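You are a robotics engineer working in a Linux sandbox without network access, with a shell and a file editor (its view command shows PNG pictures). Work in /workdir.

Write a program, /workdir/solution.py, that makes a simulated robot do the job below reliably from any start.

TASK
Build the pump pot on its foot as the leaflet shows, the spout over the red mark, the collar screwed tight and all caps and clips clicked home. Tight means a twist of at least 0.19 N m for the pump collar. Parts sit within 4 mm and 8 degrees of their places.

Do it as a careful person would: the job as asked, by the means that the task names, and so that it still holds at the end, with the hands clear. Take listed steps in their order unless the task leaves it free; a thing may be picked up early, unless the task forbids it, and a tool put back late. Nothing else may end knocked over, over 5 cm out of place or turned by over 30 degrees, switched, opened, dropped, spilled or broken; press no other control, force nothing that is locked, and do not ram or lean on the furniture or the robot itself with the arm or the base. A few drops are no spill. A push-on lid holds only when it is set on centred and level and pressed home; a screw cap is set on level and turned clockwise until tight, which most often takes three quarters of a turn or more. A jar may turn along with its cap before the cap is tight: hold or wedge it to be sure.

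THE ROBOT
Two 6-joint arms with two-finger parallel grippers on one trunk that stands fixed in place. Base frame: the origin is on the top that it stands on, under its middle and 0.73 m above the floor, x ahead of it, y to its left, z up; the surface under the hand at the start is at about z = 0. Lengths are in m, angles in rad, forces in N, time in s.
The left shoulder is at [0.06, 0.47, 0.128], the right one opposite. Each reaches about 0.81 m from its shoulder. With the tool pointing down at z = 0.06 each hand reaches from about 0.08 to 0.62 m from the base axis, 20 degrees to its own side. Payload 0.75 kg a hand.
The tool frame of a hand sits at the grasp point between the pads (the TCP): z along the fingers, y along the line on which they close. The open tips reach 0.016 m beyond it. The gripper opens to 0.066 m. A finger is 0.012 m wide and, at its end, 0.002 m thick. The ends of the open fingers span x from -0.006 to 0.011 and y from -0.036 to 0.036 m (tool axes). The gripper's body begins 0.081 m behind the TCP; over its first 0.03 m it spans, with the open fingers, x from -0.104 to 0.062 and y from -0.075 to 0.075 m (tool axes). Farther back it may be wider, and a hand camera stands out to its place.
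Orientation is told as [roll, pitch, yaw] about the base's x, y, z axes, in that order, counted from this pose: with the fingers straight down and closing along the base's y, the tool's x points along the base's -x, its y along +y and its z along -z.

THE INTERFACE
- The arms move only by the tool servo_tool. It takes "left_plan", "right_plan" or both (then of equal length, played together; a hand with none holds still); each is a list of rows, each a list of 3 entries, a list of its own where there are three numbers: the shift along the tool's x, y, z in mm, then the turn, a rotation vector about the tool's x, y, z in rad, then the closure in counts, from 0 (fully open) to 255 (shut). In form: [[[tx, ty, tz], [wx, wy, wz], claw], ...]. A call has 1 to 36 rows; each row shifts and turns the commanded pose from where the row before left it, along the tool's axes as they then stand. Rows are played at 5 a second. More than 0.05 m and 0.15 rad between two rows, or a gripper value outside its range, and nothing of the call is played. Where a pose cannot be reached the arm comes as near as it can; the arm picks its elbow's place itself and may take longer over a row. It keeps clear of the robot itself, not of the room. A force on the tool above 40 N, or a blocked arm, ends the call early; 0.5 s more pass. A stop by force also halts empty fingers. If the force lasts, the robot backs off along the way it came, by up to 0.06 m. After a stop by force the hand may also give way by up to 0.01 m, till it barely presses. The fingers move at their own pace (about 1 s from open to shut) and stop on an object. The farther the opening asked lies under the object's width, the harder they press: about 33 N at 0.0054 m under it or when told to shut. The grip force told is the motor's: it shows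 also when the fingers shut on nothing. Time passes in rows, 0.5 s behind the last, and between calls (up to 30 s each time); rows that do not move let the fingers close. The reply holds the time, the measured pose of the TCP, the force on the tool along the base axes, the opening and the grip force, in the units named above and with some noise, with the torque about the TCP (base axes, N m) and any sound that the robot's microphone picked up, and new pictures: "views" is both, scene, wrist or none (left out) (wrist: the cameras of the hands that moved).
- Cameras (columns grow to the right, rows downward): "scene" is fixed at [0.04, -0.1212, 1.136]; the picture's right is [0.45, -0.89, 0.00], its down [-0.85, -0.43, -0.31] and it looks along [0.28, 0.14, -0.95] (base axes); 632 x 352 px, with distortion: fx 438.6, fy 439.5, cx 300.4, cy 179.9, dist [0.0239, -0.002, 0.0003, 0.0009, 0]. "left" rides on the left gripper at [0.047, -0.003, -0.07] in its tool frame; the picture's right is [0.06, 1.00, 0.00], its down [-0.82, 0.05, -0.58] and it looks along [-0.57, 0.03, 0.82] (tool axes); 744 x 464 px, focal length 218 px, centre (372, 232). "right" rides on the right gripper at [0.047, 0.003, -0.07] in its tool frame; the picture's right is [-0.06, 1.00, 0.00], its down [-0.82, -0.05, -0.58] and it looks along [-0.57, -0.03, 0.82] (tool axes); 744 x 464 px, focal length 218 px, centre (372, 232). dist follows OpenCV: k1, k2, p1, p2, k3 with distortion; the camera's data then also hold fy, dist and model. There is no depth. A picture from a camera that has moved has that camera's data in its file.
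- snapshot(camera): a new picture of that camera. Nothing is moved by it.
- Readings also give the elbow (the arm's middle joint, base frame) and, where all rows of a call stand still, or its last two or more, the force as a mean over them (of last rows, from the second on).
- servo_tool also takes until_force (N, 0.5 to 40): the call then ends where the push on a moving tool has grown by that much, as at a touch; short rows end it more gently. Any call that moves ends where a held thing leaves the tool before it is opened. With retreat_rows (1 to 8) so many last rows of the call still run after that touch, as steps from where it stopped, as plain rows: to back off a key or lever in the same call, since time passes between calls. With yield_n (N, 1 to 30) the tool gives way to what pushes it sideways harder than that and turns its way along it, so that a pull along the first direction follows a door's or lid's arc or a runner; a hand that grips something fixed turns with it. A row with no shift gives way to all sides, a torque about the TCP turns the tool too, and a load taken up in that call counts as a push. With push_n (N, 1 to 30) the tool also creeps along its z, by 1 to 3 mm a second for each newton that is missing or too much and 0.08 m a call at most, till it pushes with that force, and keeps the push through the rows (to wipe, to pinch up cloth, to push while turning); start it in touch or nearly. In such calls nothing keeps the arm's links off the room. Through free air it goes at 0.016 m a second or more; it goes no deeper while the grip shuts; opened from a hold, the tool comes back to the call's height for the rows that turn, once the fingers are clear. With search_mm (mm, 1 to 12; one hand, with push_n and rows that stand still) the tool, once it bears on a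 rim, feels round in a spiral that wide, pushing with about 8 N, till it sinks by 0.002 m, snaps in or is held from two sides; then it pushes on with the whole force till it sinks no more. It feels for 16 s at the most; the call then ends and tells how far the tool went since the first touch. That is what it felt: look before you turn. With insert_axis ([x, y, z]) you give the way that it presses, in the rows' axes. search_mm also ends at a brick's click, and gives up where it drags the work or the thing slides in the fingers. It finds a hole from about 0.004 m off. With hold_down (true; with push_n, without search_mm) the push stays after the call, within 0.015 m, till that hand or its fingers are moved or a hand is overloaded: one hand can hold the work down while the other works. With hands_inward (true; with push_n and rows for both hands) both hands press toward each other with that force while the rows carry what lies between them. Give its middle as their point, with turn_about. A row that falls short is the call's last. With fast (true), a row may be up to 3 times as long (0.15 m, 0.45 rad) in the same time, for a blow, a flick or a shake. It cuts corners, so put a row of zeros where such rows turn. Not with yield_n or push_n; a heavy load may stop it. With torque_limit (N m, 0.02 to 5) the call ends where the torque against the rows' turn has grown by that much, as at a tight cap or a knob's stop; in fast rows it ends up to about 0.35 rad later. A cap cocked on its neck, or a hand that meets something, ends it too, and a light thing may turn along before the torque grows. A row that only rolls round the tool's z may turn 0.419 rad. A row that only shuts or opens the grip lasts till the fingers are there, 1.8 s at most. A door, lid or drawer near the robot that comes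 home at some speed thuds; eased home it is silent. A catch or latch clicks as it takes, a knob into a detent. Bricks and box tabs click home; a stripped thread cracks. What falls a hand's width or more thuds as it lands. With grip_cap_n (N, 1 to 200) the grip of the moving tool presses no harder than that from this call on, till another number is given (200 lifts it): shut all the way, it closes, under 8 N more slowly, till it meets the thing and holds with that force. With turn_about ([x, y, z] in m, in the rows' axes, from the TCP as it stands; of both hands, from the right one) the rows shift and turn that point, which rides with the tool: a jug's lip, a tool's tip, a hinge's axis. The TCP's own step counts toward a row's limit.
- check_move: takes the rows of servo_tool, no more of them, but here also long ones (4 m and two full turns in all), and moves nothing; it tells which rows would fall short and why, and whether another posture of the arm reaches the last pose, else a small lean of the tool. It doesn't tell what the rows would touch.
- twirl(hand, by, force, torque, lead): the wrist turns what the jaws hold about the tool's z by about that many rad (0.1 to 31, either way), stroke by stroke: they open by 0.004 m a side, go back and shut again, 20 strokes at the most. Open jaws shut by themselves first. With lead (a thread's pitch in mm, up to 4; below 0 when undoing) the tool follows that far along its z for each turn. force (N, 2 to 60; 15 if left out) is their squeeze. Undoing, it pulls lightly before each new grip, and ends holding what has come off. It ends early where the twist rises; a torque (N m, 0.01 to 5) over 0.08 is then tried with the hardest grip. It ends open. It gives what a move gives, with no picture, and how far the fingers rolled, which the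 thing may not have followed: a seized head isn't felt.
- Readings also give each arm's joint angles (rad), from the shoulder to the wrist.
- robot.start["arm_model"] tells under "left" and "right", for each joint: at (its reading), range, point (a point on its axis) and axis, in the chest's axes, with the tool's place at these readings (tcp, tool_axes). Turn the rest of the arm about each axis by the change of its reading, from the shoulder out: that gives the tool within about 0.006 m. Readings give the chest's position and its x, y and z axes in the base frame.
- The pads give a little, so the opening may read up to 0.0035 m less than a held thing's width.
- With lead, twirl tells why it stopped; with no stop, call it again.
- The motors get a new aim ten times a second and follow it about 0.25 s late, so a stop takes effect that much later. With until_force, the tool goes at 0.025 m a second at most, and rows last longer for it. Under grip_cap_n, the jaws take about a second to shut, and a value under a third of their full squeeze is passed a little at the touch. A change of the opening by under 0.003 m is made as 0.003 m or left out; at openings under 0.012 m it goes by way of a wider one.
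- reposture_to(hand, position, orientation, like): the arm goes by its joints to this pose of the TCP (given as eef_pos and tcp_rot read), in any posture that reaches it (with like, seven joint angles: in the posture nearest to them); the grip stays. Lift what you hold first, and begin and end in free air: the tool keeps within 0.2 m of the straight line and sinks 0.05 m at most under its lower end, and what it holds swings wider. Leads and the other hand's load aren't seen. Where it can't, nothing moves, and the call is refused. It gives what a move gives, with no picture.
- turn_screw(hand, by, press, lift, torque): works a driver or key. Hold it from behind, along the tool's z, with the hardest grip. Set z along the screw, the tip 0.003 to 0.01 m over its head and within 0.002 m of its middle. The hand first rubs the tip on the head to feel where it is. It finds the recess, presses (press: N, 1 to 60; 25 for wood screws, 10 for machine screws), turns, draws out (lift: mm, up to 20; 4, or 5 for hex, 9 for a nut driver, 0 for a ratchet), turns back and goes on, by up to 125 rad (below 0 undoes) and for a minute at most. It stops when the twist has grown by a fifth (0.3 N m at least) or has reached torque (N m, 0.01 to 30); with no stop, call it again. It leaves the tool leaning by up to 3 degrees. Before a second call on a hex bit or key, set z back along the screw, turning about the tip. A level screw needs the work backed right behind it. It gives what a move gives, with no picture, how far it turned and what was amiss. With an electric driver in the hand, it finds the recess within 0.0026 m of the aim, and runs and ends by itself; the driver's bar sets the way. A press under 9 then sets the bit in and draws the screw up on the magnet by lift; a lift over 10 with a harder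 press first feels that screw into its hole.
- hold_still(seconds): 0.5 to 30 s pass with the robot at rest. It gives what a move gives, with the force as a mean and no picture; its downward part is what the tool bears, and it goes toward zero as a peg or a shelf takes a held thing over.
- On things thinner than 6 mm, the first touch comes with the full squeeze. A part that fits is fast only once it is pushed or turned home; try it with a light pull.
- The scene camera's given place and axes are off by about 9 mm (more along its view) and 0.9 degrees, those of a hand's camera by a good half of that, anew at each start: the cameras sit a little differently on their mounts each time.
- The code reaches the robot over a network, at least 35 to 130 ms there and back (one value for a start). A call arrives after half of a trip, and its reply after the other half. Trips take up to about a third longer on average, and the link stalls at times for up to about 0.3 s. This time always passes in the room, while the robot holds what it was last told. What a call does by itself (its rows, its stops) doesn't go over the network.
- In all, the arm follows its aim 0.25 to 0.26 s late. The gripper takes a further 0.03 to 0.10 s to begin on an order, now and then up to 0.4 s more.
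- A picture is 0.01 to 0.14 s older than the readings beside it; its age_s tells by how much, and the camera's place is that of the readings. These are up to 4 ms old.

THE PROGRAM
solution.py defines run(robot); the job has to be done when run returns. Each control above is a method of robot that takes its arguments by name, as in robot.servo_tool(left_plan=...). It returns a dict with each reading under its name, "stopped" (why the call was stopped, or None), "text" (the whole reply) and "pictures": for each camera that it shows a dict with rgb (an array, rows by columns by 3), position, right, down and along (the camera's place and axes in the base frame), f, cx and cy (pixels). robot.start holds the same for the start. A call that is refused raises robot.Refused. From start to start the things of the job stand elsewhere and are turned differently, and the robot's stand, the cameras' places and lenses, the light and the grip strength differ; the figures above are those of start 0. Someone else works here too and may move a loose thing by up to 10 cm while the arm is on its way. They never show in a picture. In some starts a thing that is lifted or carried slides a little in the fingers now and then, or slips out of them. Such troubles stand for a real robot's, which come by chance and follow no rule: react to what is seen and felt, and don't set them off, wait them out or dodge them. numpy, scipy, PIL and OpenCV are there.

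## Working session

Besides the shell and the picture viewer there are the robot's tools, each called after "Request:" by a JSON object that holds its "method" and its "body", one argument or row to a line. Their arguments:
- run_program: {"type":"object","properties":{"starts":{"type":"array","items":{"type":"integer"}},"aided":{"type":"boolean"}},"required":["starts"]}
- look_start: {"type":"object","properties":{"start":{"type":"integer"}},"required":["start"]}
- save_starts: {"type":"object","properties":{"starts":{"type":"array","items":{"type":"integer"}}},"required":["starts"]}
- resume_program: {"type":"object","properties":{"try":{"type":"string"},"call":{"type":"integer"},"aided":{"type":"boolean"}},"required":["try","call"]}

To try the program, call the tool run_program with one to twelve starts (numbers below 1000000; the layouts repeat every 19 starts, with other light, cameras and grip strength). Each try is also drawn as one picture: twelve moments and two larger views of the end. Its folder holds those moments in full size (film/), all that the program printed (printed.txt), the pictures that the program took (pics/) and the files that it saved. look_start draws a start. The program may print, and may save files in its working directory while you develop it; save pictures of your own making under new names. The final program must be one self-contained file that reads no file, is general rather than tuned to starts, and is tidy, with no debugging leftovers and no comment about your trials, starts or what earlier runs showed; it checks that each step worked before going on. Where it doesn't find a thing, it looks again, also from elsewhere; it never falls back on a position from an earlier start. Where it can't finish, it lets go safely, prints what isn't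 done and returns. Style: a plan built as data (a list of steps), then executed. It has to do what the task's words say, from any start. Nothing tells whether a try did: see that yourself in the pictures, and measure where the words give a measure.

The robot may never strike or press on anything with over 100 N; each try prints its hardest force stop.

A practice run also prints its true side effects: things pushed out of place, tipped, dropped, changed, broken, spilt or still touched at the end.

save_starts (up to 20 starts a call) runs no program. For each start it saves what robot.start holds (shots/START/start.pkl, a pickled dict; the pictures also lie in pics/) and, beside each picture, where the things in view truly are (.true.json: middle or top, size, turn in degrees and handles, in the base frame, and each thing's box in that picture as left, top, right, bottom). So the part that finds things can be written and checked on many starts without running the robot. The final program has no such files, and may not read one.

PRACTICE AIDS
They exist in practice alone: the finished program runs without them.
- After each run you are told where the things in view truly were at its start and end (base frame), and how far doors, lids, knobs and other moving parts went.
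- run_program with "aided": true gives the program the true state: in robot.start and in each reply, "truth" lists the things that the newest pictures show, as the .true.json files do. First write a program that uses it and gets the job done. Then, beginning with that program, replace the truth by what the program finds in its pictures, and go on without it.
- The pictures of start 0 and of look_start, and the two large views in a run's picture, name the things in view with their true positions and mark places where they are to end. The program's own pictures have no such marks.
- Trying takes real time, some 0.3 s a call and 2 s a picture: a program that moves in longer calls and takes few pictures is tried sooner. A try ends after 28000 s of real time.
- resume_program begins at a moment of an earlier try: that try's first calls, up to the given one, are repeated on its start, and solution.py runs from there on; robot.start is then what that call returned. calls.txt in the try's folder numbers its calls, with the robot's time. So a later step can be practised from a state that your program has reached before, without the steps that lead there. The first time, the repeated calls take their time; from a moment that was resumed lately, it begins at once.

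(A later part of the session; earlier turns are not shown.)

```bash
cd /workdir; wc -l src/*.py; cat kin.py; cat src/dbg.py; cat m1.py
```

```text
   114 src/dbg.py
   215 src/s1_geom.py
   139 src/s2_parts.py
   199 src/s3_see.py
   224 src/s4_arm.py
   311 src/s5_plan.py
   552 src/s6_survey.py
   583 src/s7_job.py
  2337 total
from sv import *
import sol,types
ST=dict(t=0,gap=9,turned=0)
def play(s,aims,*a_,**k):
    sc=JOB[0].scene;qs=np.array([a-s.sag-s.way*FRICTION if a is not s.aim else s.q for a in aims])
    ST['t']+=.65+.2*len(aims)
    if len(aims)>8 and ST.get('go'): ST['gap']=min(ST['gap'],sc.clearance(s,qs,sc.load(s)).min())
    if not ST.get('hold'): s.q=qs[-1]
    s.aim=aims[-1];s.width=max(FULL_OPEN*(1-s.claw/255),ST.get('w',{}).get(s,0));return {}
Arm.play=play;Arm.give=lambda *a:0*a[0].q
_jaws=Arm.jaws
def jaws(s,w,*a):
    if ST.get('screw') and w==0: ST['turned']+=1;s.torque=np.array([0,0,0.]);w=.058
    ST['w']={};_jaws(s,w if w>0 else ST.get('tw',.012));ST['t']+=1
Arm.jaws=jaws
_nudge=Arm.nudge
def nudge(s,T,*a):
    _nudge(s,T,*a)
    if ST.get('screw'): s.torque=-s.tool()[:3,2]*(ST['turned']>10)*.7
Arm.nudge=nudge
_go=Scene.go
def go(s,arm,q):
    ST['go']=1
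    try: _go(s,arm,q)
    finally: ST['go']=0
Scene.go=go
Eyes.look=lambda s,arm:types.SimpleNamespace(arm=arm,T=arm.tool()@arm.lens(),tool=arm.tool(),q=arm.q)
Eyes.review=lambda *a:None
def locate(s,name,views,spread,colour=None):
    T=s.scene.at[name]
    if ST.get('align') and name=='shoulder': ST['align']=0;T=T@turn(Z,.1)
    return Fit(T,1,500,0,1)
Eyes.locate=locate;Eyes.measure_hold=lambda s,v:1.
def lower(s,arm,T,*a):
    arm.nudge(T);arm.clicks+=a[1]>=9;ST['t']+=8;return 0
Job.lower=lower
_take=Job.take
def take(s,name,hold):
    ST['tw']=hold.width;_take(s,name,hold);ST['tw']=.012;hold.arm.width=hold.width;ST['w']={hold.arm:hold.width};ST['mv'].append('%s%s %.1f p%.0f'%('' if name==ST['name'] else name+' ',hold.arm.side[0],hold.cost,np.degrees(np.pi-tilt_of(hold.grasp))))
Job.take=take
_bf=Job.bring_fingers
def bf(s,arm,on,end,*a):
    ST['mv'].append('%s lean %.2f q %s'%(arm.side[0],np.pi-tilt_of(end),arm.joints(end).round(1).tolist()));return _bf(s,arm,on,end,*a)
Job.bring_fingers=bf
from t9 import AX
def tell_ends(s,name):
    T=s.scene.at[name];V=[]
    for k in range(2): V.append(s.look_at(PARTS[name].shape,T,V,[name],(0,1.5),T[:3,2]))
    if not s.__dict__.get('told') and n in AX and np.cos(np.arctan2(T[1,2],T[0,2])-np.radians(AX[n]))<0: s.scene.at[name]=T@end_for_end(130)[0]
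    s.told=1
Eyes.tell_ends=tell_ends
def tell_sides(s,name):
    V=[]
    for _ in range(2): V.append(s.look_at(PARTS[name].shape,s.scene.at[name],V,[name],(.5,1.3)))
Eyes.tell_sides=tell_sides
def swing(s,arm,on):
    T=arm.tool()@inv(s.scene.held[arm][1])
    try: v=s.look_at(PARTS[on].shape,s.scene.at[on],[],[on],(.8,1.5),T[:3,0]);d=v.T[:3,3]-apply(s.scene.at[on],UP*.04);ST['mv'].append('watch d%.0f slant %.0f'%(norm(d)*1e3,np.degrees(np.arccos(unit(d)[2]))))
    except NoWay: ST['mv'].append('NO WATCH')
Eyes.measure_swing=swing
sol.log=lambda *a:None
JOB=[0]
for n in map(int,sys.argv[1:]):
    job,V,tr=loadscene(n);JOB[0]=job;ST.update(t=0,turned=0);del V
    for k,step in list(enumerate(PLAN))[1:]:
        ST.update(gap=9,mv=[],name=step.part,screw=step.action=='screw',align=step.action=='align');t0=time.time()
        ok=job.carry_out(step)
        print(n,k,'%-12s'%step.part,'OK ' if ok else 'FAIL','f%d'%job.failures,ST['mv'],'gap %.0f'%(ST['gap']*1e3),'t%.0f'%ST['t'],'cpu %.1f'%(time.time()-t0),flush=True)
        if not ok:
            job.scene.held={};job.scene.at[step.part]=job.place_of(step);job.scene.pot.append(step.part)
            for a in job.scene.arms: a.q=a.home.copy()


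# ======== development harness
import pickle, os, time, sys, traceback
np.set_printoptions(precision=1,suppress=True,linewidth=200)
NAMES={'turntable foot':'foot','wide glass liner':'glass liner','pump bellows':'bellows','pump spring':'spring','pot shoulder':'shoulder','pouring spout':'spout','pump collar':'collar','carrying handle':'handle','handle rest':'handle holder','tube stand':'riser stand'}
class Spy:
    def __init__(s,r,n=0): LOGF[0]=open('log.txt','w');s.r=r;s.start=r.start;s.Refused=r.Refused;s.n=n;s.clock=r.start.get('clock',0);s.truth={};s.seen=set();s.note(r.start)
    def note(s,d):
        if d.get('truth'): s.seen=set()
        for t in d.get('truth') or []:
            o=s.truth.get(NAMES.get(t['name'],t['name']))
            if o and SPY[0] and norm(np.array(o['centre'])-t['centre'])>.012 and (max(o['centre'][2],t['centre'][2])<.03 or t['name'] in('wide glass liner','pot shoulder','carrying handle','tube stand','steel jacket') and t['centre'][2]<.075) and abs(o['centre'][2]-t['centre'][2])<.003: log('MOVED',t['name'],o['centre'],t['centre'])
            s.truth[NAMES.get(t['name'],t['name'])]=t;s.seen.add(NAMES.get(t['name'],t['name']))
    def __getattr__(s,k):
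        def f(**kw):
            assert s.clock<LIMIT[0],'dev time limit';assert not os.path.exists('/workdir/STOP'),'dev stop';d=getattr(s.r,k)(**kw);s.n+=1;s.clock=d.get('clock',s.clock);s.note(d)
            for l in d['text'].split('\n'):
                if not l.startswith(('left_','right_','chest','clock','left joints','right joints','taken','stops so','every row')) and l.strip(): log('  >>',l[:200])
            return d
        return f
LIMIT=[2900];SPY=[None];LOGF=[None]
def log(*a): _print('[%d %.0f]'%(SPY[0].n,SPY[0].clock) if SPY[0] else '',*a,flush=True,file=LOGF[0] or sys.stdout)
_print=print
def print(*a,**k):
    _print(*a,**k)
    if SPY[0]: log('!!',*a)
def dmm(T): x=untwist(T);return '%s° %smm'%(np.degrees(x[:3]),x[3:]*1e3)
def nameof(shape): return next((n for n,p in PARTS.items() if p.shape is shape),'?')
def overlay(v,shape,Ts,others=(),n=300,half=None):
    P=apply(Ts[-1],shape.middle);a=P-v.T[:3,3];D=norm(a);a=a/D;r=unit(np.cross(v.T[:3,1],a));d=np.cross(a,r);half=half or min(shape.radius*1.25+.008,D*1.3)
    uu,vv=np.meshgrid(*[np.linspace(-half,half,n)]*2);m=v.project(P+uu[...,None]*r+vv[...,None]*d).astype('f')
    im=np.ascontiguousarray((255*(cv2.remap(v.rgb,m[...,0],m[...,1],cv2.INTER_CUBIC)[...,::-1]/255.)**.65).astype('uint8'))
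    for T,c in zip(Ts[::-1],((0,255,0),(255,0,255))):
        Xp=v.outline(shape,T,others,max(3,half/D*v.f/14))[0]-v.T[:3,3]
        for w in (np.c_[Xp@r,Xp@d]/(Xp@a)[:,None]*D/half+1)/2*(n-1): cv2.circle(im,tuple((np.clip(w,-99,999)*16).astype(int).tolist()),13,c,-1,cv2.LINE_AA,4)
    return im
def vsave(v):
    if not hasattr(v,'tag'):
        v.tag='%04d'%SPY[0].n+'_%d'%FITS[0];cv2.imwrite('fits/v%s.png'%v.tag,v.rgb)
    return dict(tag=v.tag,f=v.f,centre=v.centre,side=v.arm.side,q=v.q,width=v.width,balls=v.balls,errors=v.arm.errors,mount=v.arm.mount,table=v.arm.table)
_match=match;FITS=[0];QUIET=[0]
def match(shape,colour,T,views,spread,frame=None,others=()):
    r=_match(shape,colour,T,views,spread,frame,others)
    if QUIET[0] or not SPY[0]: return r
    n=nameof(shape);t=SPY[0].truth.get(n) if n in SPY[0].seen else None;FITS[0]+=1;tag='%04d_%03d_%s'%(SPY[0].n,FITS[0],n.replace(' ',''))
    F=pose(position=apply(T,shape.middle)) if frame is None else frame;who=[f.name for f in traceback.extract_stack() if f.name in('approach','take','sight','check_home','put_down','align','bring_fingers')][-1:]
    log('fit',*who,n,'hand' if frame is not None else '','m%.2f c%.2f n%d'%(r.match,r.colour,r.count),'moved',dmm(inv(F)@r.T@inv(T)@F),'mid',apply(r.T,shape.middle)*1e3,'tilt %.1f'%np.degrees(tilt_of(r.T)),*(['true',np.array(t['centre'])*1e3,t['tilt'],t['yaw']] if t else []))
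    os.makedirs('fits',exist_ok=True)
    for k,v in enumerate(views[-1:]):
        im=overlay(v,shape,[r.T],others);cv2.putText(im,tag+' %.2f'%r.quality,(2,12),0,.42,(0,0,255));cv2.imwrite('fits/%s.jpg'%tag,im)
    pickle.dump((n,T,[vsave(v) for v in views],spread,frame,[(nameof(s),a) for s,a in others],r.T,t),open('fits/%s.pkl'%tag,'wb'))
    return r
def hush(cls,name):
    f=getattr(cls,name)
    def g(*a,**k):
        QUIET[0]+=1
        try: return f(*a,**k)
        finally: QUIET[0]-=1
    setattr(cls,name,g)
hush(Eyes,'survey');hush(Eyes,'review');hush(Eyes,'find_again')
def trace(cls,name,show=lambda *a,**k:''):
    f=getattr(cls,name)
    def g(*a,**k):
        r=f(*a,**k)
        if SPY[0]: log(name,show(r,*a,**k))
        return r
    setattr(cls,name,g)
trace(Scene,'next_move',lambda r,s,n,*a,**k:'%s %s w%.0f cost %.1f pitch %.0f stop %s'%(n,r[0].arm.side,r[0].width*1e3,r[0].cost,np.degrees(np.pi-tilt_of(r[0].grasp)),None if r[1] is None else r[1][:2,3]*1e3))
trace(Eyes,'find',lambda r,s,n,*a,**k:'%s m%.2f c%.2f %s tilt %.0f %s'%(n,r.match,r.colour,apply(r.T,PARTS[n].shape.middle)*1e3,np.degrees(tilt_of(r.T)),SPY[0].truth.get(n,{}).get('centre','')))
trace(Eyes,'review',lambda r,s,*a:s.scene.doubts or '')
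trace(Arm,'jaws',lambda r,s,*a,**k:'%s %.1f'%(s.side,s.width*1e3))
trace(Arm,'settle',lambda r,s,T,point=PAD,*a,**k:str((apply(s.tool(),point)-apply(T,point))*1e3)+' %.1f°'%np.degrees(norm(untwist(inv(T)@s.tool())[:3])))
_play=Arm.play;WATCH=[None]
def play(s,aims,*a,**k):
    r=_play(s,aims,*a,**k)
    if WATCH[0]: G,g=WATCH[0];log('   at',(apply(s.tool(),g)-apply(G,g))*1e3,'%.1f°'%np.degrees(norm(untwist(inv(G)@s.tool())[:3])),'F',s.force,'w%.1f'%(s.width*1e3))
    return r
Arm.play=play
_lower=Job.lower
def lower(s,arm,T,point,force,*a,**k):
    WATCH[0]=(T,point)
    try: r=_lower(s,arm,T,point,force,*a,**k)
    finally: WATCH[0]=None
    log('lower',force,(apply(arm.tool(),point)-apply(T,point))*1e3,'F',arm.force);return r
Job.lower=lower
_check=Job.check_home
def check_home(s,step,arm):
    try: _check(s,step,arm)
    except Trouble as e:
        t=SPY[0].truth.get(step.part);G=s.place_of(step);m=apply(G,PARTS[step.part].shape.middle)
        if t and abs(t['centre'][2]-m[2])<.004 and norm(np.array(t['centre'])-m)<.015:
            print('FALSE ALARM',e)
        raise
Job.check_home=check_home
def save(job,tag):
    sc=job.scene;S=dict(n=SPY[0].n,at=sc.at,pot=sc.pot,doubts=sc.doubts,held={a.side:v for a,v in sc.held.items()},arms=[{k:v for k,v in a.__dict__.items() if k!='robot'} for a in sc.arms])
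    pickle.dump(S,open('ck_%s.pkl'%tag,'wb'));log('== checkpoint',tag,*(['TRUE',*[np.array(SPY[0].truth[n]['centre'])*1e3 for n in sc.pot[-1:] if n in SPY[0].truth]]))
def restore(robot,path):
    S=pickle.load(open(path,'rb'));SPY[0]=Spy(robot,S['n']);job=Job.__new__(Job);arms=[]
    for d in S['arms']: a=Arm.__new__(Arm);a.__dict__.update(d);a.robot=SPY[0];arms.append(a)
    sc=job.scene=Scene(arms);job.eyes=Eyes(sc);job.failures=0;sc.at,sc.pot,sc.doubts=S['at'],S['pot'],S['doubts'];sc.room=[(ROOM,sc.at['shelf']),(LEAFLET,sc.at['shelf'])]
    sc.held={a:S['held'][a.side] for a in arms if a.side in S['held']};return job
def devrun(robot,ck=None,first=0,last=99):
    if ck: job=restore(robot,ck)
    else: SPY[0]=Spy(robot);job=Job(SPY[0])
    try:
        for k,step in list(enumerate(PLAN))[first:last+1]:
            log('=====',k,step.action,step.part)
            if not job.carry_out(step): print('GAVE UP',k,step.action,step.part);break
            save(job,k)
        else: print('BUILT','owed',job.clicks_owed(PLAN[-1]))
        job.finish()
    except Exception: log(traceback.format_exc());raise


def run(robot):
    devrun(robot)
```

```bash
cd /workdir; cat src/s6_survey.py
```

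```text
# ---------------------------------------------------------------- finding things, and calibrating by them

CELL = 0.004
GRID = np.dstack(np.meshgrid(np.arange(-0.06, 0.8, CELL), np.arange(-0.74, 0.74, CELL), indexing="ij"))
TABLE = (GRID[..., 0] > 0) & (GRID[..., 0] < 0.64) & (abs(GRID[..., 1]) < 0.7)
COLOURS = {     # ranges of hue, saturation and brightness, all against the table's colour
    "yellow": ((-88, -74), (0.22, 1.8), (-1.2, 0.9)),
    "gold": ((-84, -64), (0.25, 1.8), (-1.6, 0.9)),
    "orange": ((-27, -11), (0.55, 1.5), (-1.7, 0.5)),
    "red": ((-11, 7), (0.4, 1.5), (-1.7, 0.5)),
    "blue": ((145, 168), (0.33, 1.1), (-1.3, 0.7)),
    "tan": ((-60, -40), (0.17, 0.4), (-0.8, 0.8)),
    "wood": ((-68, -48), (0.28, 0.9), (-1.2, 0.6)),
    "cream": ((-70, 25), (0.035, 0.19), (-0.8, 0.9)),
    "white": ((-999, 999), (-0.1, 0.1), (0.2, 1.3)),
    "grey": ((-999, 999), (-0.12, 0.12), (-1.2, 1.3)),
    "bright": ((-999, 999), (-0.15, 0.15), (0.08, 1.5)),
    "black": ((-999, 999), (-0.14, 0.14), (-2.4, -0.35)),
    "metal": ((-999, 999), (-0.17, 0.17), (-1.2, 1.3)),
}
ON_TABLE = np.array([0.01, 0.01, 0.08, 0.004, 0.004, 0.0004])       # how far a thing may be off: turns and shifts
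ASLANT = np.array([0.06, 0.06, 0.06, 0.003, 0.003, 0.004])
ALONG_SHELF = np.array([0.001, 0.001, 0.02, 0.0015, 0.005, 0.0003])
ON_POT = np.array([0.015, 0.015, 0.04, 0.0015, 0.0015, 0.001])
PERCHED = np.array([0.1, 0.1, 0.05, 0.002, 0.002, 0.005])
IN_HAND = np.array([0.03, 0.04, 0.02, 0.001, 0.0006, 0.001])
SLID = np.array([0.06, 0.25, 0.05, 0.003, 0.0008, 0.004])
SWINGS = [*turn(Y, np.linspace(-0.6, 0.6, 7)), *turn(X, np.linspace(-0.6, 0.6, 6))]      # of a part in the fingers
SWUNG = np.array([0.003, 0.04, 0.003, 0.0018, 0.0003, 0.0018])
ARM_ERRORS = np.r_[np.full(6, 0.03), np.full(2, 0.006), np.full(3, 0.004), np.full(3, 0.01), np.full(3, 0.005)]


def shades_of(view):
    """Hue, saturation and brightness of each pixel, against those of the table nearby."""
    if view.shades is None:
        logs = np.log((view.rgb + np.float32(10)) / (view.arm.table + 10).astype(np.float32))
        warm, cool, bright = logs[..., 0] - logs[..., 1], logs[..., 2] - logs[..., 1], logs.mean(-1)
        plain = view.free * (np.hypot(warm, cool) < 0.045) * (abs(bright) < 0.55)
        light, weight = (cv2.blur(cv2.blur(a.astype(np.float32), (75, 75)), (75, 75)) for a in (bright * plain, plain))
        view.shades = np.dstack([np.degrees(np.arctan2(cool, warm)), np.hypot(warm, cool),
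                                 bright - light / (weight + 0.03)]).astype(np.float16)
    return view.shades


def likeness(shades, colour):
    """How well each pixel has that colour, from 0 to 1."""
    low, high = np.array(COLOURS[colour], np.float32).T
    squares = ((2 * shades.astype(np.float32) - low - high) / (high - low)) ** 2
    return 1 / (1 + np.square(np.square(squares)) @ np.ones(3, np.float32))


def table_colour(views):
    spots = np.c_[RANDOM.uniform((0.1, -0.35), (0.5, 0.35), (2000, 2)), np.zeros(2000)]
    pixels = [view.project(spots) for view in views]
    return np.median(np.vstack([view.sample(view.rgb, uv)[view.sees(uv)] for view, uv in zip(views, pixels)]), 0)


def evidence(view, colour):
    """A picture that is bright where a thing of that colour may be. Metal shows by its edges and glints."""
    image = likeness(shades_of(view), colour)
    if colour == "metal":
        grey = cv2.GaussianBlur(np.log(view.rgb[..., 1] + np.float32(20)), (0, 0), 0.8)
        slope = np.hypot(*np.gradient(grey))
        image = cv2.GaussianBlur(image * np.clip(slope / 0.06 - 0.15, 0, 1), (0, 0), 1.2)
    return image


def probes(shape, rest, colour):
    """Points on top of a shape that lies in that pose, and points just beside it."""
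    above = apply(inv(rest), UP / 2)
    on = shape.edges(above, shape.radius / 10)[0] if colour == "metal" else shape.wire(shape.radius / 10)
    on = RANDOM.permutation(on[~shape.hides(above, on + 0.002 * unit(above))])
    off = RANDOM.uniform(shape.low - 0.015, shape.high + 0.015, (5000, 3))
    off = apply(rest, off[abs(shape.distance(off) - 0.012) < 0.004])
    off = off[(off[:, 2] > 0) & ~shape.hides(above * 10, apply(inv(rest), off * [1, 1, 0]))]
    return apply(rest, on[:80]), off[:80]


def score_maps(views, colour, patterns):
    """For each pattern of probes, at each cell of the grid: how much more evidence there is on them than off."""
    images = [np.dstack([evidence(view, colour) * view.free, view.free]).astype(np.float32) for view in views]
    layers = {}

    def layer(k):
        total = np.zeros(GRID.shape, np.float32)
        plane = np.array([[0, CELL, GRID[0, 0, 0]], [CELL, 0, GRID[0, 0, 1]], [0, 0, k * CELL], [0, 0, 1]])
        for view, image in zip(views, images):
            lens = np.array([[view.f, 0, view.centre[0]], [0, view.f, view.centre[1]], [0, 0, 1]])
            H = lens @ inv(view.T)[:3] @ plane
            depth = H[2, 0] * np.arange(GRID.shape[1]) + H[2, 1] * np.arange(len(GRID))[:, None] + H[2, 2]
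            weight = (depth > 0.03) / (1 + (depth / 0.4) ** 2)
            total += cv2.warpPerspective(image, H, GRID.shape[1::-1], flags=cv2.WARP_INVERSE_MAP) * weight[..., None]
        return total[..., 0] / (total[..., 1] + 0.15)

    def mean_at(points):
        total = 0
        for i, j, k in np.rint(points / CELL).astype(int):
            layers[k] = layers[k] if k in layers else layer(k)
            total = total + np.roll(layers[k], (-i, -j), (0, 1))
        return total / len(points)

    return np.array([mean_at(on) - mean_at(off) for on, off in patterns])


def best_views(views, shape, T, count=4):
    """The pictures that show most of a shape at T."""
    points = apply(T, shape.points)
    worth = [view.sees(view.project(points)).mean() ** 2 / (0.1 + norm(view.T[:3, 3] - points.mean(0))) for view in views]
    return [views[k] for k in np.argsort(worth)[::-1][:count] if worth[k] > 0.1]


def match(shape, colour, T, views, spread, frame=None, others=()):
    """Fits a shape, and tells also how much of what shows of it has the colour."""
    found, shares = fit(shape, T, views, spread, frame, others), [np.zeros(15)]
    for view in views:
        _, uv, normals, _ = view.outline(shape, found.T, others)
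        if len(uv):
            inside = uv[:, None] + normals[:, None] * np.array([[-2.5], [-1], [0.5]])
            shares.append(likeness(view.pick(shades_of(view), inside), colour).max(1))
    found.colour = np.concatenate(shares).mean()
    return found


def search(part, rests, views, region, riders):
    """The best fit of a part that lies in one of these poses on a cell of the region, under its riders."""
    spins = [turn(Z, np.arange(24 if tilt_of(rest) > 0.1 or part.spins < 3 else 1) * np.pi / 12) for rest in rests]
    poses, scores = [spun @ rest for rest, turns in zip(rests, spins) for spun in turns], 0
    for colour in (part.colour,) + part.cues:
        patterns = [probes(part.shape, rest, colour) for rest in rests]
        scores += region * score_maps(views, colour, [(apply(spun, on), apply(spun, off))
                                                      for (on, off), turns in zip(patterns, spins) for spun in turns])
    best, worth, top, play = Fit(shift()), 0, scores.max(), 0.003 + 0.08 * part.shape.radius
    for attempt in range(30):
        if not scores.max() > 0.45 * top > 0 or attempt > 5 and best.quality > 0.45:
            break
        k, i, j = np.unravel_index(scores.argmax(), scores.shape)
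        T = shift(*GRID[i, j]) @ poses[k]
        found = match(part.shape, part.colour, T, best_views(views, part.shape, T), [0.01, 0.01, 0.13, play, play, 0.0005],
                      others=[(shape, T @ at) for shape, at in riders])
        if found.quality * scores.max() ** 0.5 > worth:
            best, worth = found, found.quality * scores.max() ** 0.5
        alike = [norm(untwist(inv(poses[k]) @ other)[:3]) < 0.3 for other in poses]
        scores[np.array(alike)[:, None, None] & (norm(GRID - GRID[i, j]) < 2.5 * play)] = 0
    return best


def right_way_round(part, T, views, others=()):
    """The pose of a part that looks much the same when it is turned, or lies at a slant on something else."""
    views = best_views(views, part.shape, T, 6)
    if part.key:
        body = Shape(part.shape.profile * 1000)
        fits = [match(part.marks, part.key, T @ spun, views, [1e-4, 1e-4, 0.1, 3e-4, 3e-4, 3e-4], T, [(body, T), *others])
                for spun in turn(Z, np.arange(24) * np.pi / 12)]
    elif part.keyed:
        at = shift(*apply(T, part.shape.middle)[:2]) @ turn(Z, np.arctan2(-T[0, 1], T[1, 1]))
        fits = [match(part.shape, part.colour, at @ turn(Z, half) @ shift(*-apply(rest, part.shape.middle)[:2]) @ rest,
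                      views, ON_TABLE, others=others) for rest in part.rests + part.fallen for half in (0, np.pi)]
    else:
        fits = [match(part.shape, part.colour, T, views, spread, others=others) for spread in (ON_TABLE, ASLANT)]
        fits[1].doubt = 1.14
    return max(fits, key=WORTH).T


def place_shelf(T, views):
    """The pose of the shelf, whose lip has several edges and looks alike all along; of good fits, the nearest."""
    views = best_views(views, SHELF, T, 8)
    forward = [shift(x=x) for x in np.arange(-0.024, 0.013, 0.003)]
    for moves in (forward, [shift(y=y) for y in np.arange(-0.096, 0.1, 0.008)], forward):
        fits = [match(SHELF, "wood", move @ T, views, ALONG_SHELF) for move in moves]
        best = max(fits, key=QUALITY)
        T = best.T
    return min((one.T for one in fits if one.quality >= 0.85 * best.quality), key=lambda near: near[0, 3])


def groove_offset(view, T):
    """How far the grooves of a jacket at T lie above its middle, by a picture from the side; a list of one, or none."""
    eye, length = apply(inv(T), view.T[:3, 3]), PARTS["steel jacket"].shape.high[2]
    angles = np.arctan2(eye[1], eye[0]) + np.linspace(-0.7, 0.7, 60)[:, None]
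    zs = np.arange(-0.006, length + 0.006, 0.00025)
    uv = view.project(apply(T, np.dstack(np.broadcast_arrays(0.054 * np.cos(angles), 0.054 * np.sin(angles), zs))))
    lines = np.log(view.sample(view.rgb, uv)[view.sees(uv).all(1)] + np.float32(30))
    if len(lines) < 15 or abs(eye[2] - length / 2) > 0.7 * norm(eye[:2]):
        return []
    change = norm(np.gradient(lines, axis=1)).mean(0)

    def peak(values, near, floor):
        values = values * (abs(zs - near) < 0.0045)
        return np.average(zs, weights=np.maximum(values - floor * values.max(), 1e-12))

    grooves = peak(np.convolve(change, np.ones(57), "same"), length / 2, 0.93)
    return [grooves - (peak(change, 0, 0.6) + peak(change, length, 0.6)) / 2]


def finger_sightings(arm, views):
    """Places an arm's camera by the fingers that it sees; gives where points of them show."""
    in_tool = [copy(view) for view in views]
    for view in in_tool:
        view.T, view.own, view.free = arm.lens(), [], np.ones_like(view.free)
    view = in_tool[0]
    T = fit(fingertips(view.width), np.eye(4), in_tool, [0.015] * 3 + [0.005] * 3, arm.lens()).T
    arm.errors[11:] = untwist(inv(arm.mount) @ inv(T) @ arm.lens())
    points = np.array([(x, side * (view.width / 2 + y), z)
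                       for side in (-1, 1) for x, y, z in ((0.003, 0, 0.016), (0, 0.012, -0.03))])
    return [(view, None, point, view.project(apply(T, point))) for point in points]


def rough_sightings(name, views):
    """Where a thing of a rare colour shows in each picture, while the pictures do not yet agree."""
    part = PARTS[name]
    pattern = [probes(part.shape, shift(), part.colour)]
    maps = np.array([score_maps([view], part.colour, pattern)[0] for view in views]) * TABLE
    votes = sum(cv2.dilate(cv2.blur(scores, (3, 3)), np.ones((15, 15), np.uint8)) for scores in maps)
    spot = GRID.reshape(-1, 2)[cv2.blur(votes, (15, 15)).argmax()]
    maps = (maps * (norm(GRID - spot) < 0.05)).reshape(len(views), -1)
    return [(view, name, np.r_[spot, part.shape.middle[2]],
             view.project(np.r_[GRID.reshape(-1, 2)[scores.argmax()], part.shape.middle[2]]))
            for view, scores in zip(views, maps) if scores.max() > 0.6 * maps.max()]


def calibrate(arms, sightings, blur):
    """Finds the errors of the arms, and the places of things, that explain where the things show in the pictures.

    A sighting is (view, name, point, pixel); the point of a fingertip, which has no name, is in the tool's frame.
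    """
    names = sorted({name for _, name, _, _ in sightings if name})
    groups = []
    for arm in arms:
        own = [(view.q, names.index(name) if name else -1, point, (pixel - view.centre) / view.f)
               for view, name, point, pixel in sightings if view.arm is arm]
        groups.append([np.array(column) for column in zip(*own)])

    def misses(x):
        moves = np.pad(x[34:].reshape(-1, 2), ((0, 1), (0, 1)))
        found = []
        for arm, errors, (qs, which, points, rays) in zip(arms, x[:34].reshape(2, 17), groups):
            cameras = np.where((which < 0)[:, None, None], np.eye(4), arm.tool(qs, errors)) @ arm.lens(errors)
            local = ((points + moves[which] - cameras[:, :3, 3])[:, None] @ cameras[:, :3, :3])[:, 0]
            miss = (local[:, :2] / local[:, 2:] - rays) / (blur / np.maximum(local[:, 2:], 0.15))
            found.append((miss / (1 + (miss ** 2).sum(1, keepdims=True) / 4) ** 0.4).ravel())
        return np.concatenate(found + [x[:34] / np.tile(ARM_ERRORS, 2)])

    x = least_squares(misses, np.r_[arms[0].errors, arms[1].errors, np.zeros(2 * len(names))], x_scale=0.01,
                      max_nfev=30).x
    arms[0].errors, arms[1].errors = x[:34].reshape(2, 17)
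    moves = dict(zip(names, x[34:].reshape(-1, 2)))
    return {name: point[:2] + moves[name] for _, name, point, _ in sightings if name}


SURVEY = np.array([[0.4, 0.2, 1.2, 0.5, 1.6, 1.5], [0.1, 0.0, 1.5, 0.6, 1.6, 1.4], [0.0, -0.7, 2.1, 0.4, 1.4, 2.2],
                   [1.1, 0.1, 1.5, -0.6, 1.5, 1.6], [1.2, 0.4, 1.0, 0.4, 1.8, 1.2], [1.5, 0.6, 0.8, -0.7, 1.7, -1.1],
                   [0.7, -0.1, 1.5, -0.4, 1.9, -1.7], [0.5, -0.6, 2.2, -0.6, 1.6, -1.6],
                   [0.1, -0.2, 1.7, -0.3, 1.6, -1.5]])      # postures from which an arm sees its side of the table
LANDMARKS = ("neck seal", "liner seat", "trim band", "press cap", "ball ring")
ROUND = LANDMARKS + ("pivot cap", "foot", "push plate", "bottom pan", "shoulder", "bellows", "collar")
THINGS = ROUND + ("handle holder", "glass liner", "steel jacket", "riser stand", "riser tube", "spout", "spring")
AREA = Shape([(0, 0), (110, 0), (110, 100), (0, 100)])      # where a thing is looked for that has been moved
SURE = 0.33     # the least quality of a fit that counts as having found a thing


class Eyes:
    """Takes the pictures, and keeps the scene up to date by them."""

    def __init__(self, scene):
        self.scene = scene

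    def look(self, arm):
        picture = arm.play([arm.aim], views="wrist")["pictures"][arm.side]
< truncated lines 270-292 >
...1:]
                  if norm(apply(at, other.middle) - target) < other.radius + 0.12]
        heading, slant, roll = RANDOM.uniform((0, slants[0], 0), (2 * np.pi, slants[1], 2 * np.pi), (3000, 3)).T
        tools = shift(*target) @ turn(Z, heading) @ turn(Y, np.pi - slant) @ turn(Z, roll)
        tools = np.array([tool @ shift(0.03, 0, -shape.radius - RANDOM.uniform(0.06, 0.2)) for tool in tools])
        for arm in [arm for arm in scene.arms if arm not in scene.held]:
            qs = arm.joints(tools[abs(unit((tools @ arm.lens())[:, :3, 3] - target) @ square_to) < 0.3][:600])
            qs = qs[(qs[:, 4] > 0.4) & (qs[:, 2] > 0.6)]
            for q in qs[scene.clearance(arm, qs, scene.load(arm)) > 0.029][:40] if len(qs) else []:
                eye = (arm.tool(q) @ arm.lens())[:3, 3]
                local = apply(inv(T), eye)
                points = shape.edges(local, shape.radius / 4)[0]
                hidden = np.any([other.hides(apply(into, local), apply(into, points + unit(local - points) * 0.002))
                                 for other, into in things] + [np.zeros(len(points))], 0)
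                fresh = min([norm(unit(eye - target) - unit(view.T[:3, 3] - target)) for view in taken] + [0.9])
                choices.append(((1 - hidden.mean()) * (0.2 + fresh) / norm(eye - target) - 0.15 * norm(q - arm.q), arm, q))
        for _, arm, q in sorted(choices, key=lambda choice: -choice[0])[:3]:
            with suppress(NoWay):
                scene.go(arm, q)
                return self.look(arm)
        raise NoWay("no camera gets a view of that place")

    def locate(self, name, views, spread, start=None, colour=None):
        """Measures a thing where it is thought to be, or from the given pose on."""
        scene, part = self.scene, PARTS[name]
        return match(part.shape, colour or part.colour, scene.at[name] if start is None else start, views, spread,
                     others=scene.things([name, *scene.doubts]) + scene.in_hands())

    def locate_pot(self, name, view, known):
        """Measures a part of the pot from a known place on; its turn only if the picture shows what tells it."""
        scene, marks = self.scene, PARTS[name].marks
        T = shift(*(known - scene.at[name])[:2, 3]) @ scene.at[name]
        telling = marks is not None and len(view.outline(marks, T, scene.things() + scene.in_hands())[0]) > 15
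        return self.locate(name, [view], ON_POT * [1, 1, 1 if telling else 0.02, 1, 1, 1], T)

    def tell_ends(self, name):
        """Finds out which end of the jacket is its top: the one that its grooves lie nearer to."""
        scene, shape, views, offsets = self.scene, PARTS[name].shape, [], []
        while len(views) < 6 and (len(offsets) < 2 or abs(np.sum(offsets)) < 0.0014):
            views.append(self.look_at(shape, scene.at[name], views, [name], (0, 1.5), scene.at[name][:3, 2]))
            found = self.locate(name, views[-1:], ON_TABLE)
            if found.quality < 0.7 * SURE and not offsets:
                scene.doubts.add(name)
                raise Trouble(f"the {name} is not where it was")
            offsets += np.clip(groove_offset(views[-1].without(views[-1].own), found.T), -0.0012, 0.0012).tolist()
        log('grooves', np.array(offsets) * 1e3)  # DEV
        if np.sum(offsets) < 0:
            scene.at[name] = scene.at[name] @ end_for_end(shape.high[2] * 1000)[0]

    def tell_sides(self, name):
        """Finds out which side of the spout is up, by close pictures from low down."""
        scene, views = self.scene, []
        for _ in range(2):
            views.append(self.look_at(PARTS[name].shape, scene.at[name], views, [name], (0.5, 1.3)))
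        scene.at[name] = right_way_round(PARTS[name], scene.at[name], views, scene.things([name]))

    def measure_hold(self, view):
        """Measures how the part sits in the hand, which it may have slid in; gives how well the edges match."""
        name, grasp = self.scene.held[view.arm]
        part, pad, T = PARTS[name], view.tool @ shift(*PAD), view.tool @ inv(grasp)

        def tried(spread, sunk=0.0, swing=np.eye(4)):
            found = match(part.shape, part.colour, pad @ swing @ inv(pad) @ shift(z=-sunk) @ T, [view], spread, pad,
                          self.scene.things())
            move = untwist(inv(pad) @ found.T @ inv(T) @ pad)
            found.doubt = 1 + 0.1 * (spread is SLID) + 0.7 * norm(move[:3]) + 8 * norm(move[3:]) + 40 / (found.count + 1)
            return found

        fits = [tried(IN_HAND * [1, 0.1, 1, 0.3, 1, 0.3])] if part.edgewise else [tried(IN_HAND), tried(SLID)]
        if max(fits, key=WORTH).match < 0.52 and not part.edgewise:
            fits += [tried(SLID, sunk, swing) for sunk in (0, 0.007, 0.014) for swing in SWINGS]
        found = max(fits, key=WORTH)
        if found.match > 0.25:
            self.scene.held[view.arm] = name, inv(found.T) @ view.tool
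        return found.match

    def watch(self, arm, on):
        """Has the other hand measure the held part against the pot, from the side that its own camera does not show."""
        scene, watcher = self.scene, self.scene.other(arm)
        name, grasp = scene.held[arm]
        part, T, pad = PARTS[name], arm.tool() @ inv(grasp), arm.tool() @ shift(*PAD)
        views = [self.look(watcher)] if abs(watcher.q - watcher.home)[:3].max() > 0.1 else []
        for attempt in range(2):
            if attempt or not views:
                with suppress(NoWay):
                    views.append(self.look_at(PARTS[on].shape, scene.at[on], views, [on], (0.8, 1.5),
                                              np.cross(pad[:3, 1], UP)))
            if len(views) <= attempt:
                break
            view, pot = views[-1], self.locate_pot(on, views[-1], scene.at[on])
            onto = shift(*(scene.at[on] - pot.T)[:3, 3])
            view.T = onto @ view.T
            found = max((match(part.shape, part.colour, pad @ turn(Y, swing) @ inv(pad) @ T, [view], SWUNG, pad,
                               scene.things()) for swing in ((0, -0.1, 0.1, -0.2, 0.2) if part.edgewise else (0,))), key=QUALITY)
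            if min(pot.quality / 0.8, found.quality) > SURE and found.count > 60:
                scene.held[arm] = name, inv(found.T) @ arm.tool()
                return scene.place_pot(on, onto @ pot.T)

    def measure_pot(self):
        """Measures where the pot stands and how its shoulder is turned, by close pictures from two sides."""
        scene, part, views = self.scene, PARTS["shoulder"], []
        for _ in range(2):
            views.append(self.look_at(part.marks, scene.at["shoulder"], views, slants=(0.15, 0.8)))
        T = self.locate("shoulder", views, ON_POT * [1, 1, 1, 2, 2, 1]).T
        T = right_way_round(part, T, views, scene.things(["shoulder", "spout"]))
        scene.place_pot("shoulder", T)
        fits = [self.locate("shoulder", [view], ON_POT) for view in views]
        moves = [untwist(inv(T) @ found.T) for found in fits if found.quality > 0.7 * SURE]
        if not moves:
            scene.doubts.add("foot")
            raise Trouble("the pot is not where it was")
        scene.place_pot("shoulder", T @ twist(np.mean(moves, 0)))

    def measure_seat(self, name, goal, highest, views):
        """Measures a part that has been let go: at its goal, or caught anywhere up to that far above it."""
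        part = PARTS[name]

        def tried(T, spread=PERCHED):
            found = self.locate(name, views, spread, T, "grey" if part.colour == "white" else None)    # in the shade
            found.match *= found.count / (found.count + 15) * (1 if spread is ON_POT else 0.83)
            return found

        fits = [tried(goal, ON_POT), tried(goal)]
        if fits[0].quality < 0.6:
            lean = turn(X, min(0.013 / part.shape.high[0], 0.45))
            fits += [tried(shift(z=height) @ goal) for height in np.arange(0.008, highest + 0.006, 0.008)]
            fits += [tried(shift(z=highest - 0.01) @ goal @ spun @ lean) for spun in turn(Z, np.arange(8) * np.pi / 4)]
        found = max(fits, key=QUALITY)
        self.scene.at[name] = found.T
        return found

    def review(self, view, but):
        """Doubts the things on the table that ought to show well in a picture and do not."""
        scene = self.scene
        for name in set(THINGS) - {but, *scene.pot} - scene.doubts & set(scene.at):
            shape, T = PARTS[name].shape, scene.at[name]
            if norm(T[:3, 3] - view.T[:3, 3]) < 0.5 and view.sees(view.project(apply(T, shape.points))).mean() > 0.5:
                found = self.locate(name, [view], ON_TABLE)
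                if found.count > 50 and found.quality < 0.85 * SURE:
                    scene.doubts.add(name)

    def find(self, name, views, region, rests=None, along=()):
        """Searches a region for a thing and those that go along with it, in the pictures less what else is known."""
        scene, part = self.scene, PARTS[name]
        others = scene.things([name, *along, *scene.doubts])
        known = [thing for thing in scene.fixtures() if thing[0] not in (ROOM, UNSEEN)] + others
        riders = [(PARTS[one].shape, inv(scene.at[name]) @ scene.at[one]) for one in along if one != name]
        cells = np.c_[GRID[region], np.full(region.sum(), 0.01)]
        region = region.copy()
        region[region] = np.min([shape.distance(apply(inv(T), cells))
                                 for shape, T in scene.fixtures() if shape is not UNSEEN], 0) > 0.01
        found = search(part, rests or part.rests, [view.without(known + view.own) for view in views], region, riders)
        if found.quality > SURE and (part.keyed or tilt_of(found.T) > 0.1):
            found.T = right_way_round(part, found.T, views, others)
        return found

    def calibrate_by(self, sightings, blurs, views):
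        for blur in blurs:
            places = calibrate(self.scene.arms, sightings, blur)
        for view in views:
            view.orient()
        for name, place in places.items():
            self.scene.at[name] = pose(turn(Z, yaw_of(self.scene.at.get(name, shift())))[:3, :3], np.r_[place, 0])

    def sightings(self, names, views, play):
        """Where each of these upright things shows in each picture."""
        found = []
        for name in names:
            shape, T = PARTS[name].shape, self.scene.at[name]
            for view in best_views(views, shape, T, 12):
                seen = self.locate(name, [view], [1e-3] * 3 + [play] * 3)
                if seen.match > 0.4 and seen.colour > 0.4 and norm(view.T[:3, 3] - T[:3, 3]) < 0.55:
                    found.append((view, name, apply(T, np.r_[0, 0, shape.middle[2]]),
                                  view.project(apply(seen.T, np.r_[0, 0, shape.middle[2]]))))
        return found

    def survey(self, views):
        """Calibrates the arms by the pictures and finds the things in them."""
        scene, fingers = self.scene, []
        for arm in scene.arms:
            own = [view for view in views if view.arm is arm]
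            fingers += finger_sightings(arm, own[:6])
            for view in own:
                view.orient()
            arm.table = table_colour(own)
        bare = [view.without(view.own) for view in views]
        self.calibrate_by(fingers + sum((rough_sightings(name, bare) for name in LANDMARKS), []), (0.01, 0.003), views)
        for play in (0.006, 0.002):
            self.calibrate_by(fingers + self.sightings(LANDMARKS, views, play), (play / 2, play / 4), views)
        shelf = self.find("shelf", views, TABLE & (GRID[..., 0] > 0.45) & (abs(GRID[..., 1]) < 0.3))
        if shelf.quality < 0.12:
            raise Trouble("the shelf with the leaflet is not to be seen")
        scene.at["shelf"] = T = place_shelf(shelf.T, views)
        scene.room = [(ROOM, T), (LEAFLET, T)]
        for name in THINGS:
            found = self.find(name, views, TABLE)
            self.note(name, found.T)
            if found.quality < SURE:
                scene.doubts.add(name)
            if name == ROUND[-1]:
                sightings = self.sightings([one for one in ROUND if one not in scene.doubts], views, 0.002)
                self.calibrate_by(fingers + sightings, (0.001, 0.0005), views)

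    def note(self, name, T):
        self.scene.at[name] = T
        self.scene.doubts.discard(name)
        if name == "handle holder" and "handle" not in self.scene.pot:
            self.note("handle", T @ shift(z=0.007))

    def check_top(self, views):
        """Counts the part that was put on last as loose again if it is gone from its place and lies on the table."""
        scene, name = self.scene, self.scene.pot[-1]
        T = scene.at[name]
        found = self.measure_seat(name, T, 0.0, views)
        if name != "foot" and found.count > 60 and found.quality < 0.5 * SURE:
            scene.doubts.add(scene.pot.pop())
            with suppress(NoWay):
                if self.find_again(name):
                    return
            scene.doubts.discard(name)
        scene.add_to_pot(name, T)

    def find_again(self, name):
        """Looks for a thing round where it was, then over the whole table; tells whether it is found."""
        scene, views = self.scene, []
        if name not in scene.doubts:
            return True
        for arm in scene.held:
            scene.park(arm)
        if name in scene.pot:       # the pot is known by its widest part
            marker = [one for one in ("foot", "bottom pan", "trim band") if one in scene.pot][-1]
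            along, rests = scene.pot, [shift(z=scene.at[marker][2, 3])]
        elif name == "handle" and norm((scene.at[name] - scene.at["handle holder"])[:3, 3]) < 0.015:
            marker, along, rests = "handle holder", [name], None
        else:
            marker, along, rests = name, [], PARTS[name].rests + PARTS[name].fallen
        last = scene.at[marker]
        for reach in (0.14, np.inf):
            if reach < 1:
                for _ in range(3):
                    views.append(self.look_at(AREA, shift(*last[:2, 3]), views, along, (0, 0.6)))
            else:
                views += self.look_round([arm for arm in scene.arms if arm not in scene.held], 0.15)
            found = self.locate(marker, views[:3], ON_TABLE)
            if found.quality < 1.4 * SURE:
                found = self.find(marker, views, TABLE & (norm(GRID - last[:2, 3]) < reach), rests, along)
            if found.quality > SURE:
                break
        else:
            return False
        scene.doubts.discard(name)
        if name in scene.pot:
            scene.move_pot(shift(*(found.T - last)[:2, 3]))
            if norm((found.T - last)[:2, 3]) > 0.005:
                scene.at["foot"] = right_way_round(PARTS["foot"], scene.at["foot"], views, scene.things(["foot"]))
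            if "shoulder" in scene.pot:
                self.measure_pot()
            self.check_top(views[:3])
        else:
            self.note(marker, found.T)
        return True
```

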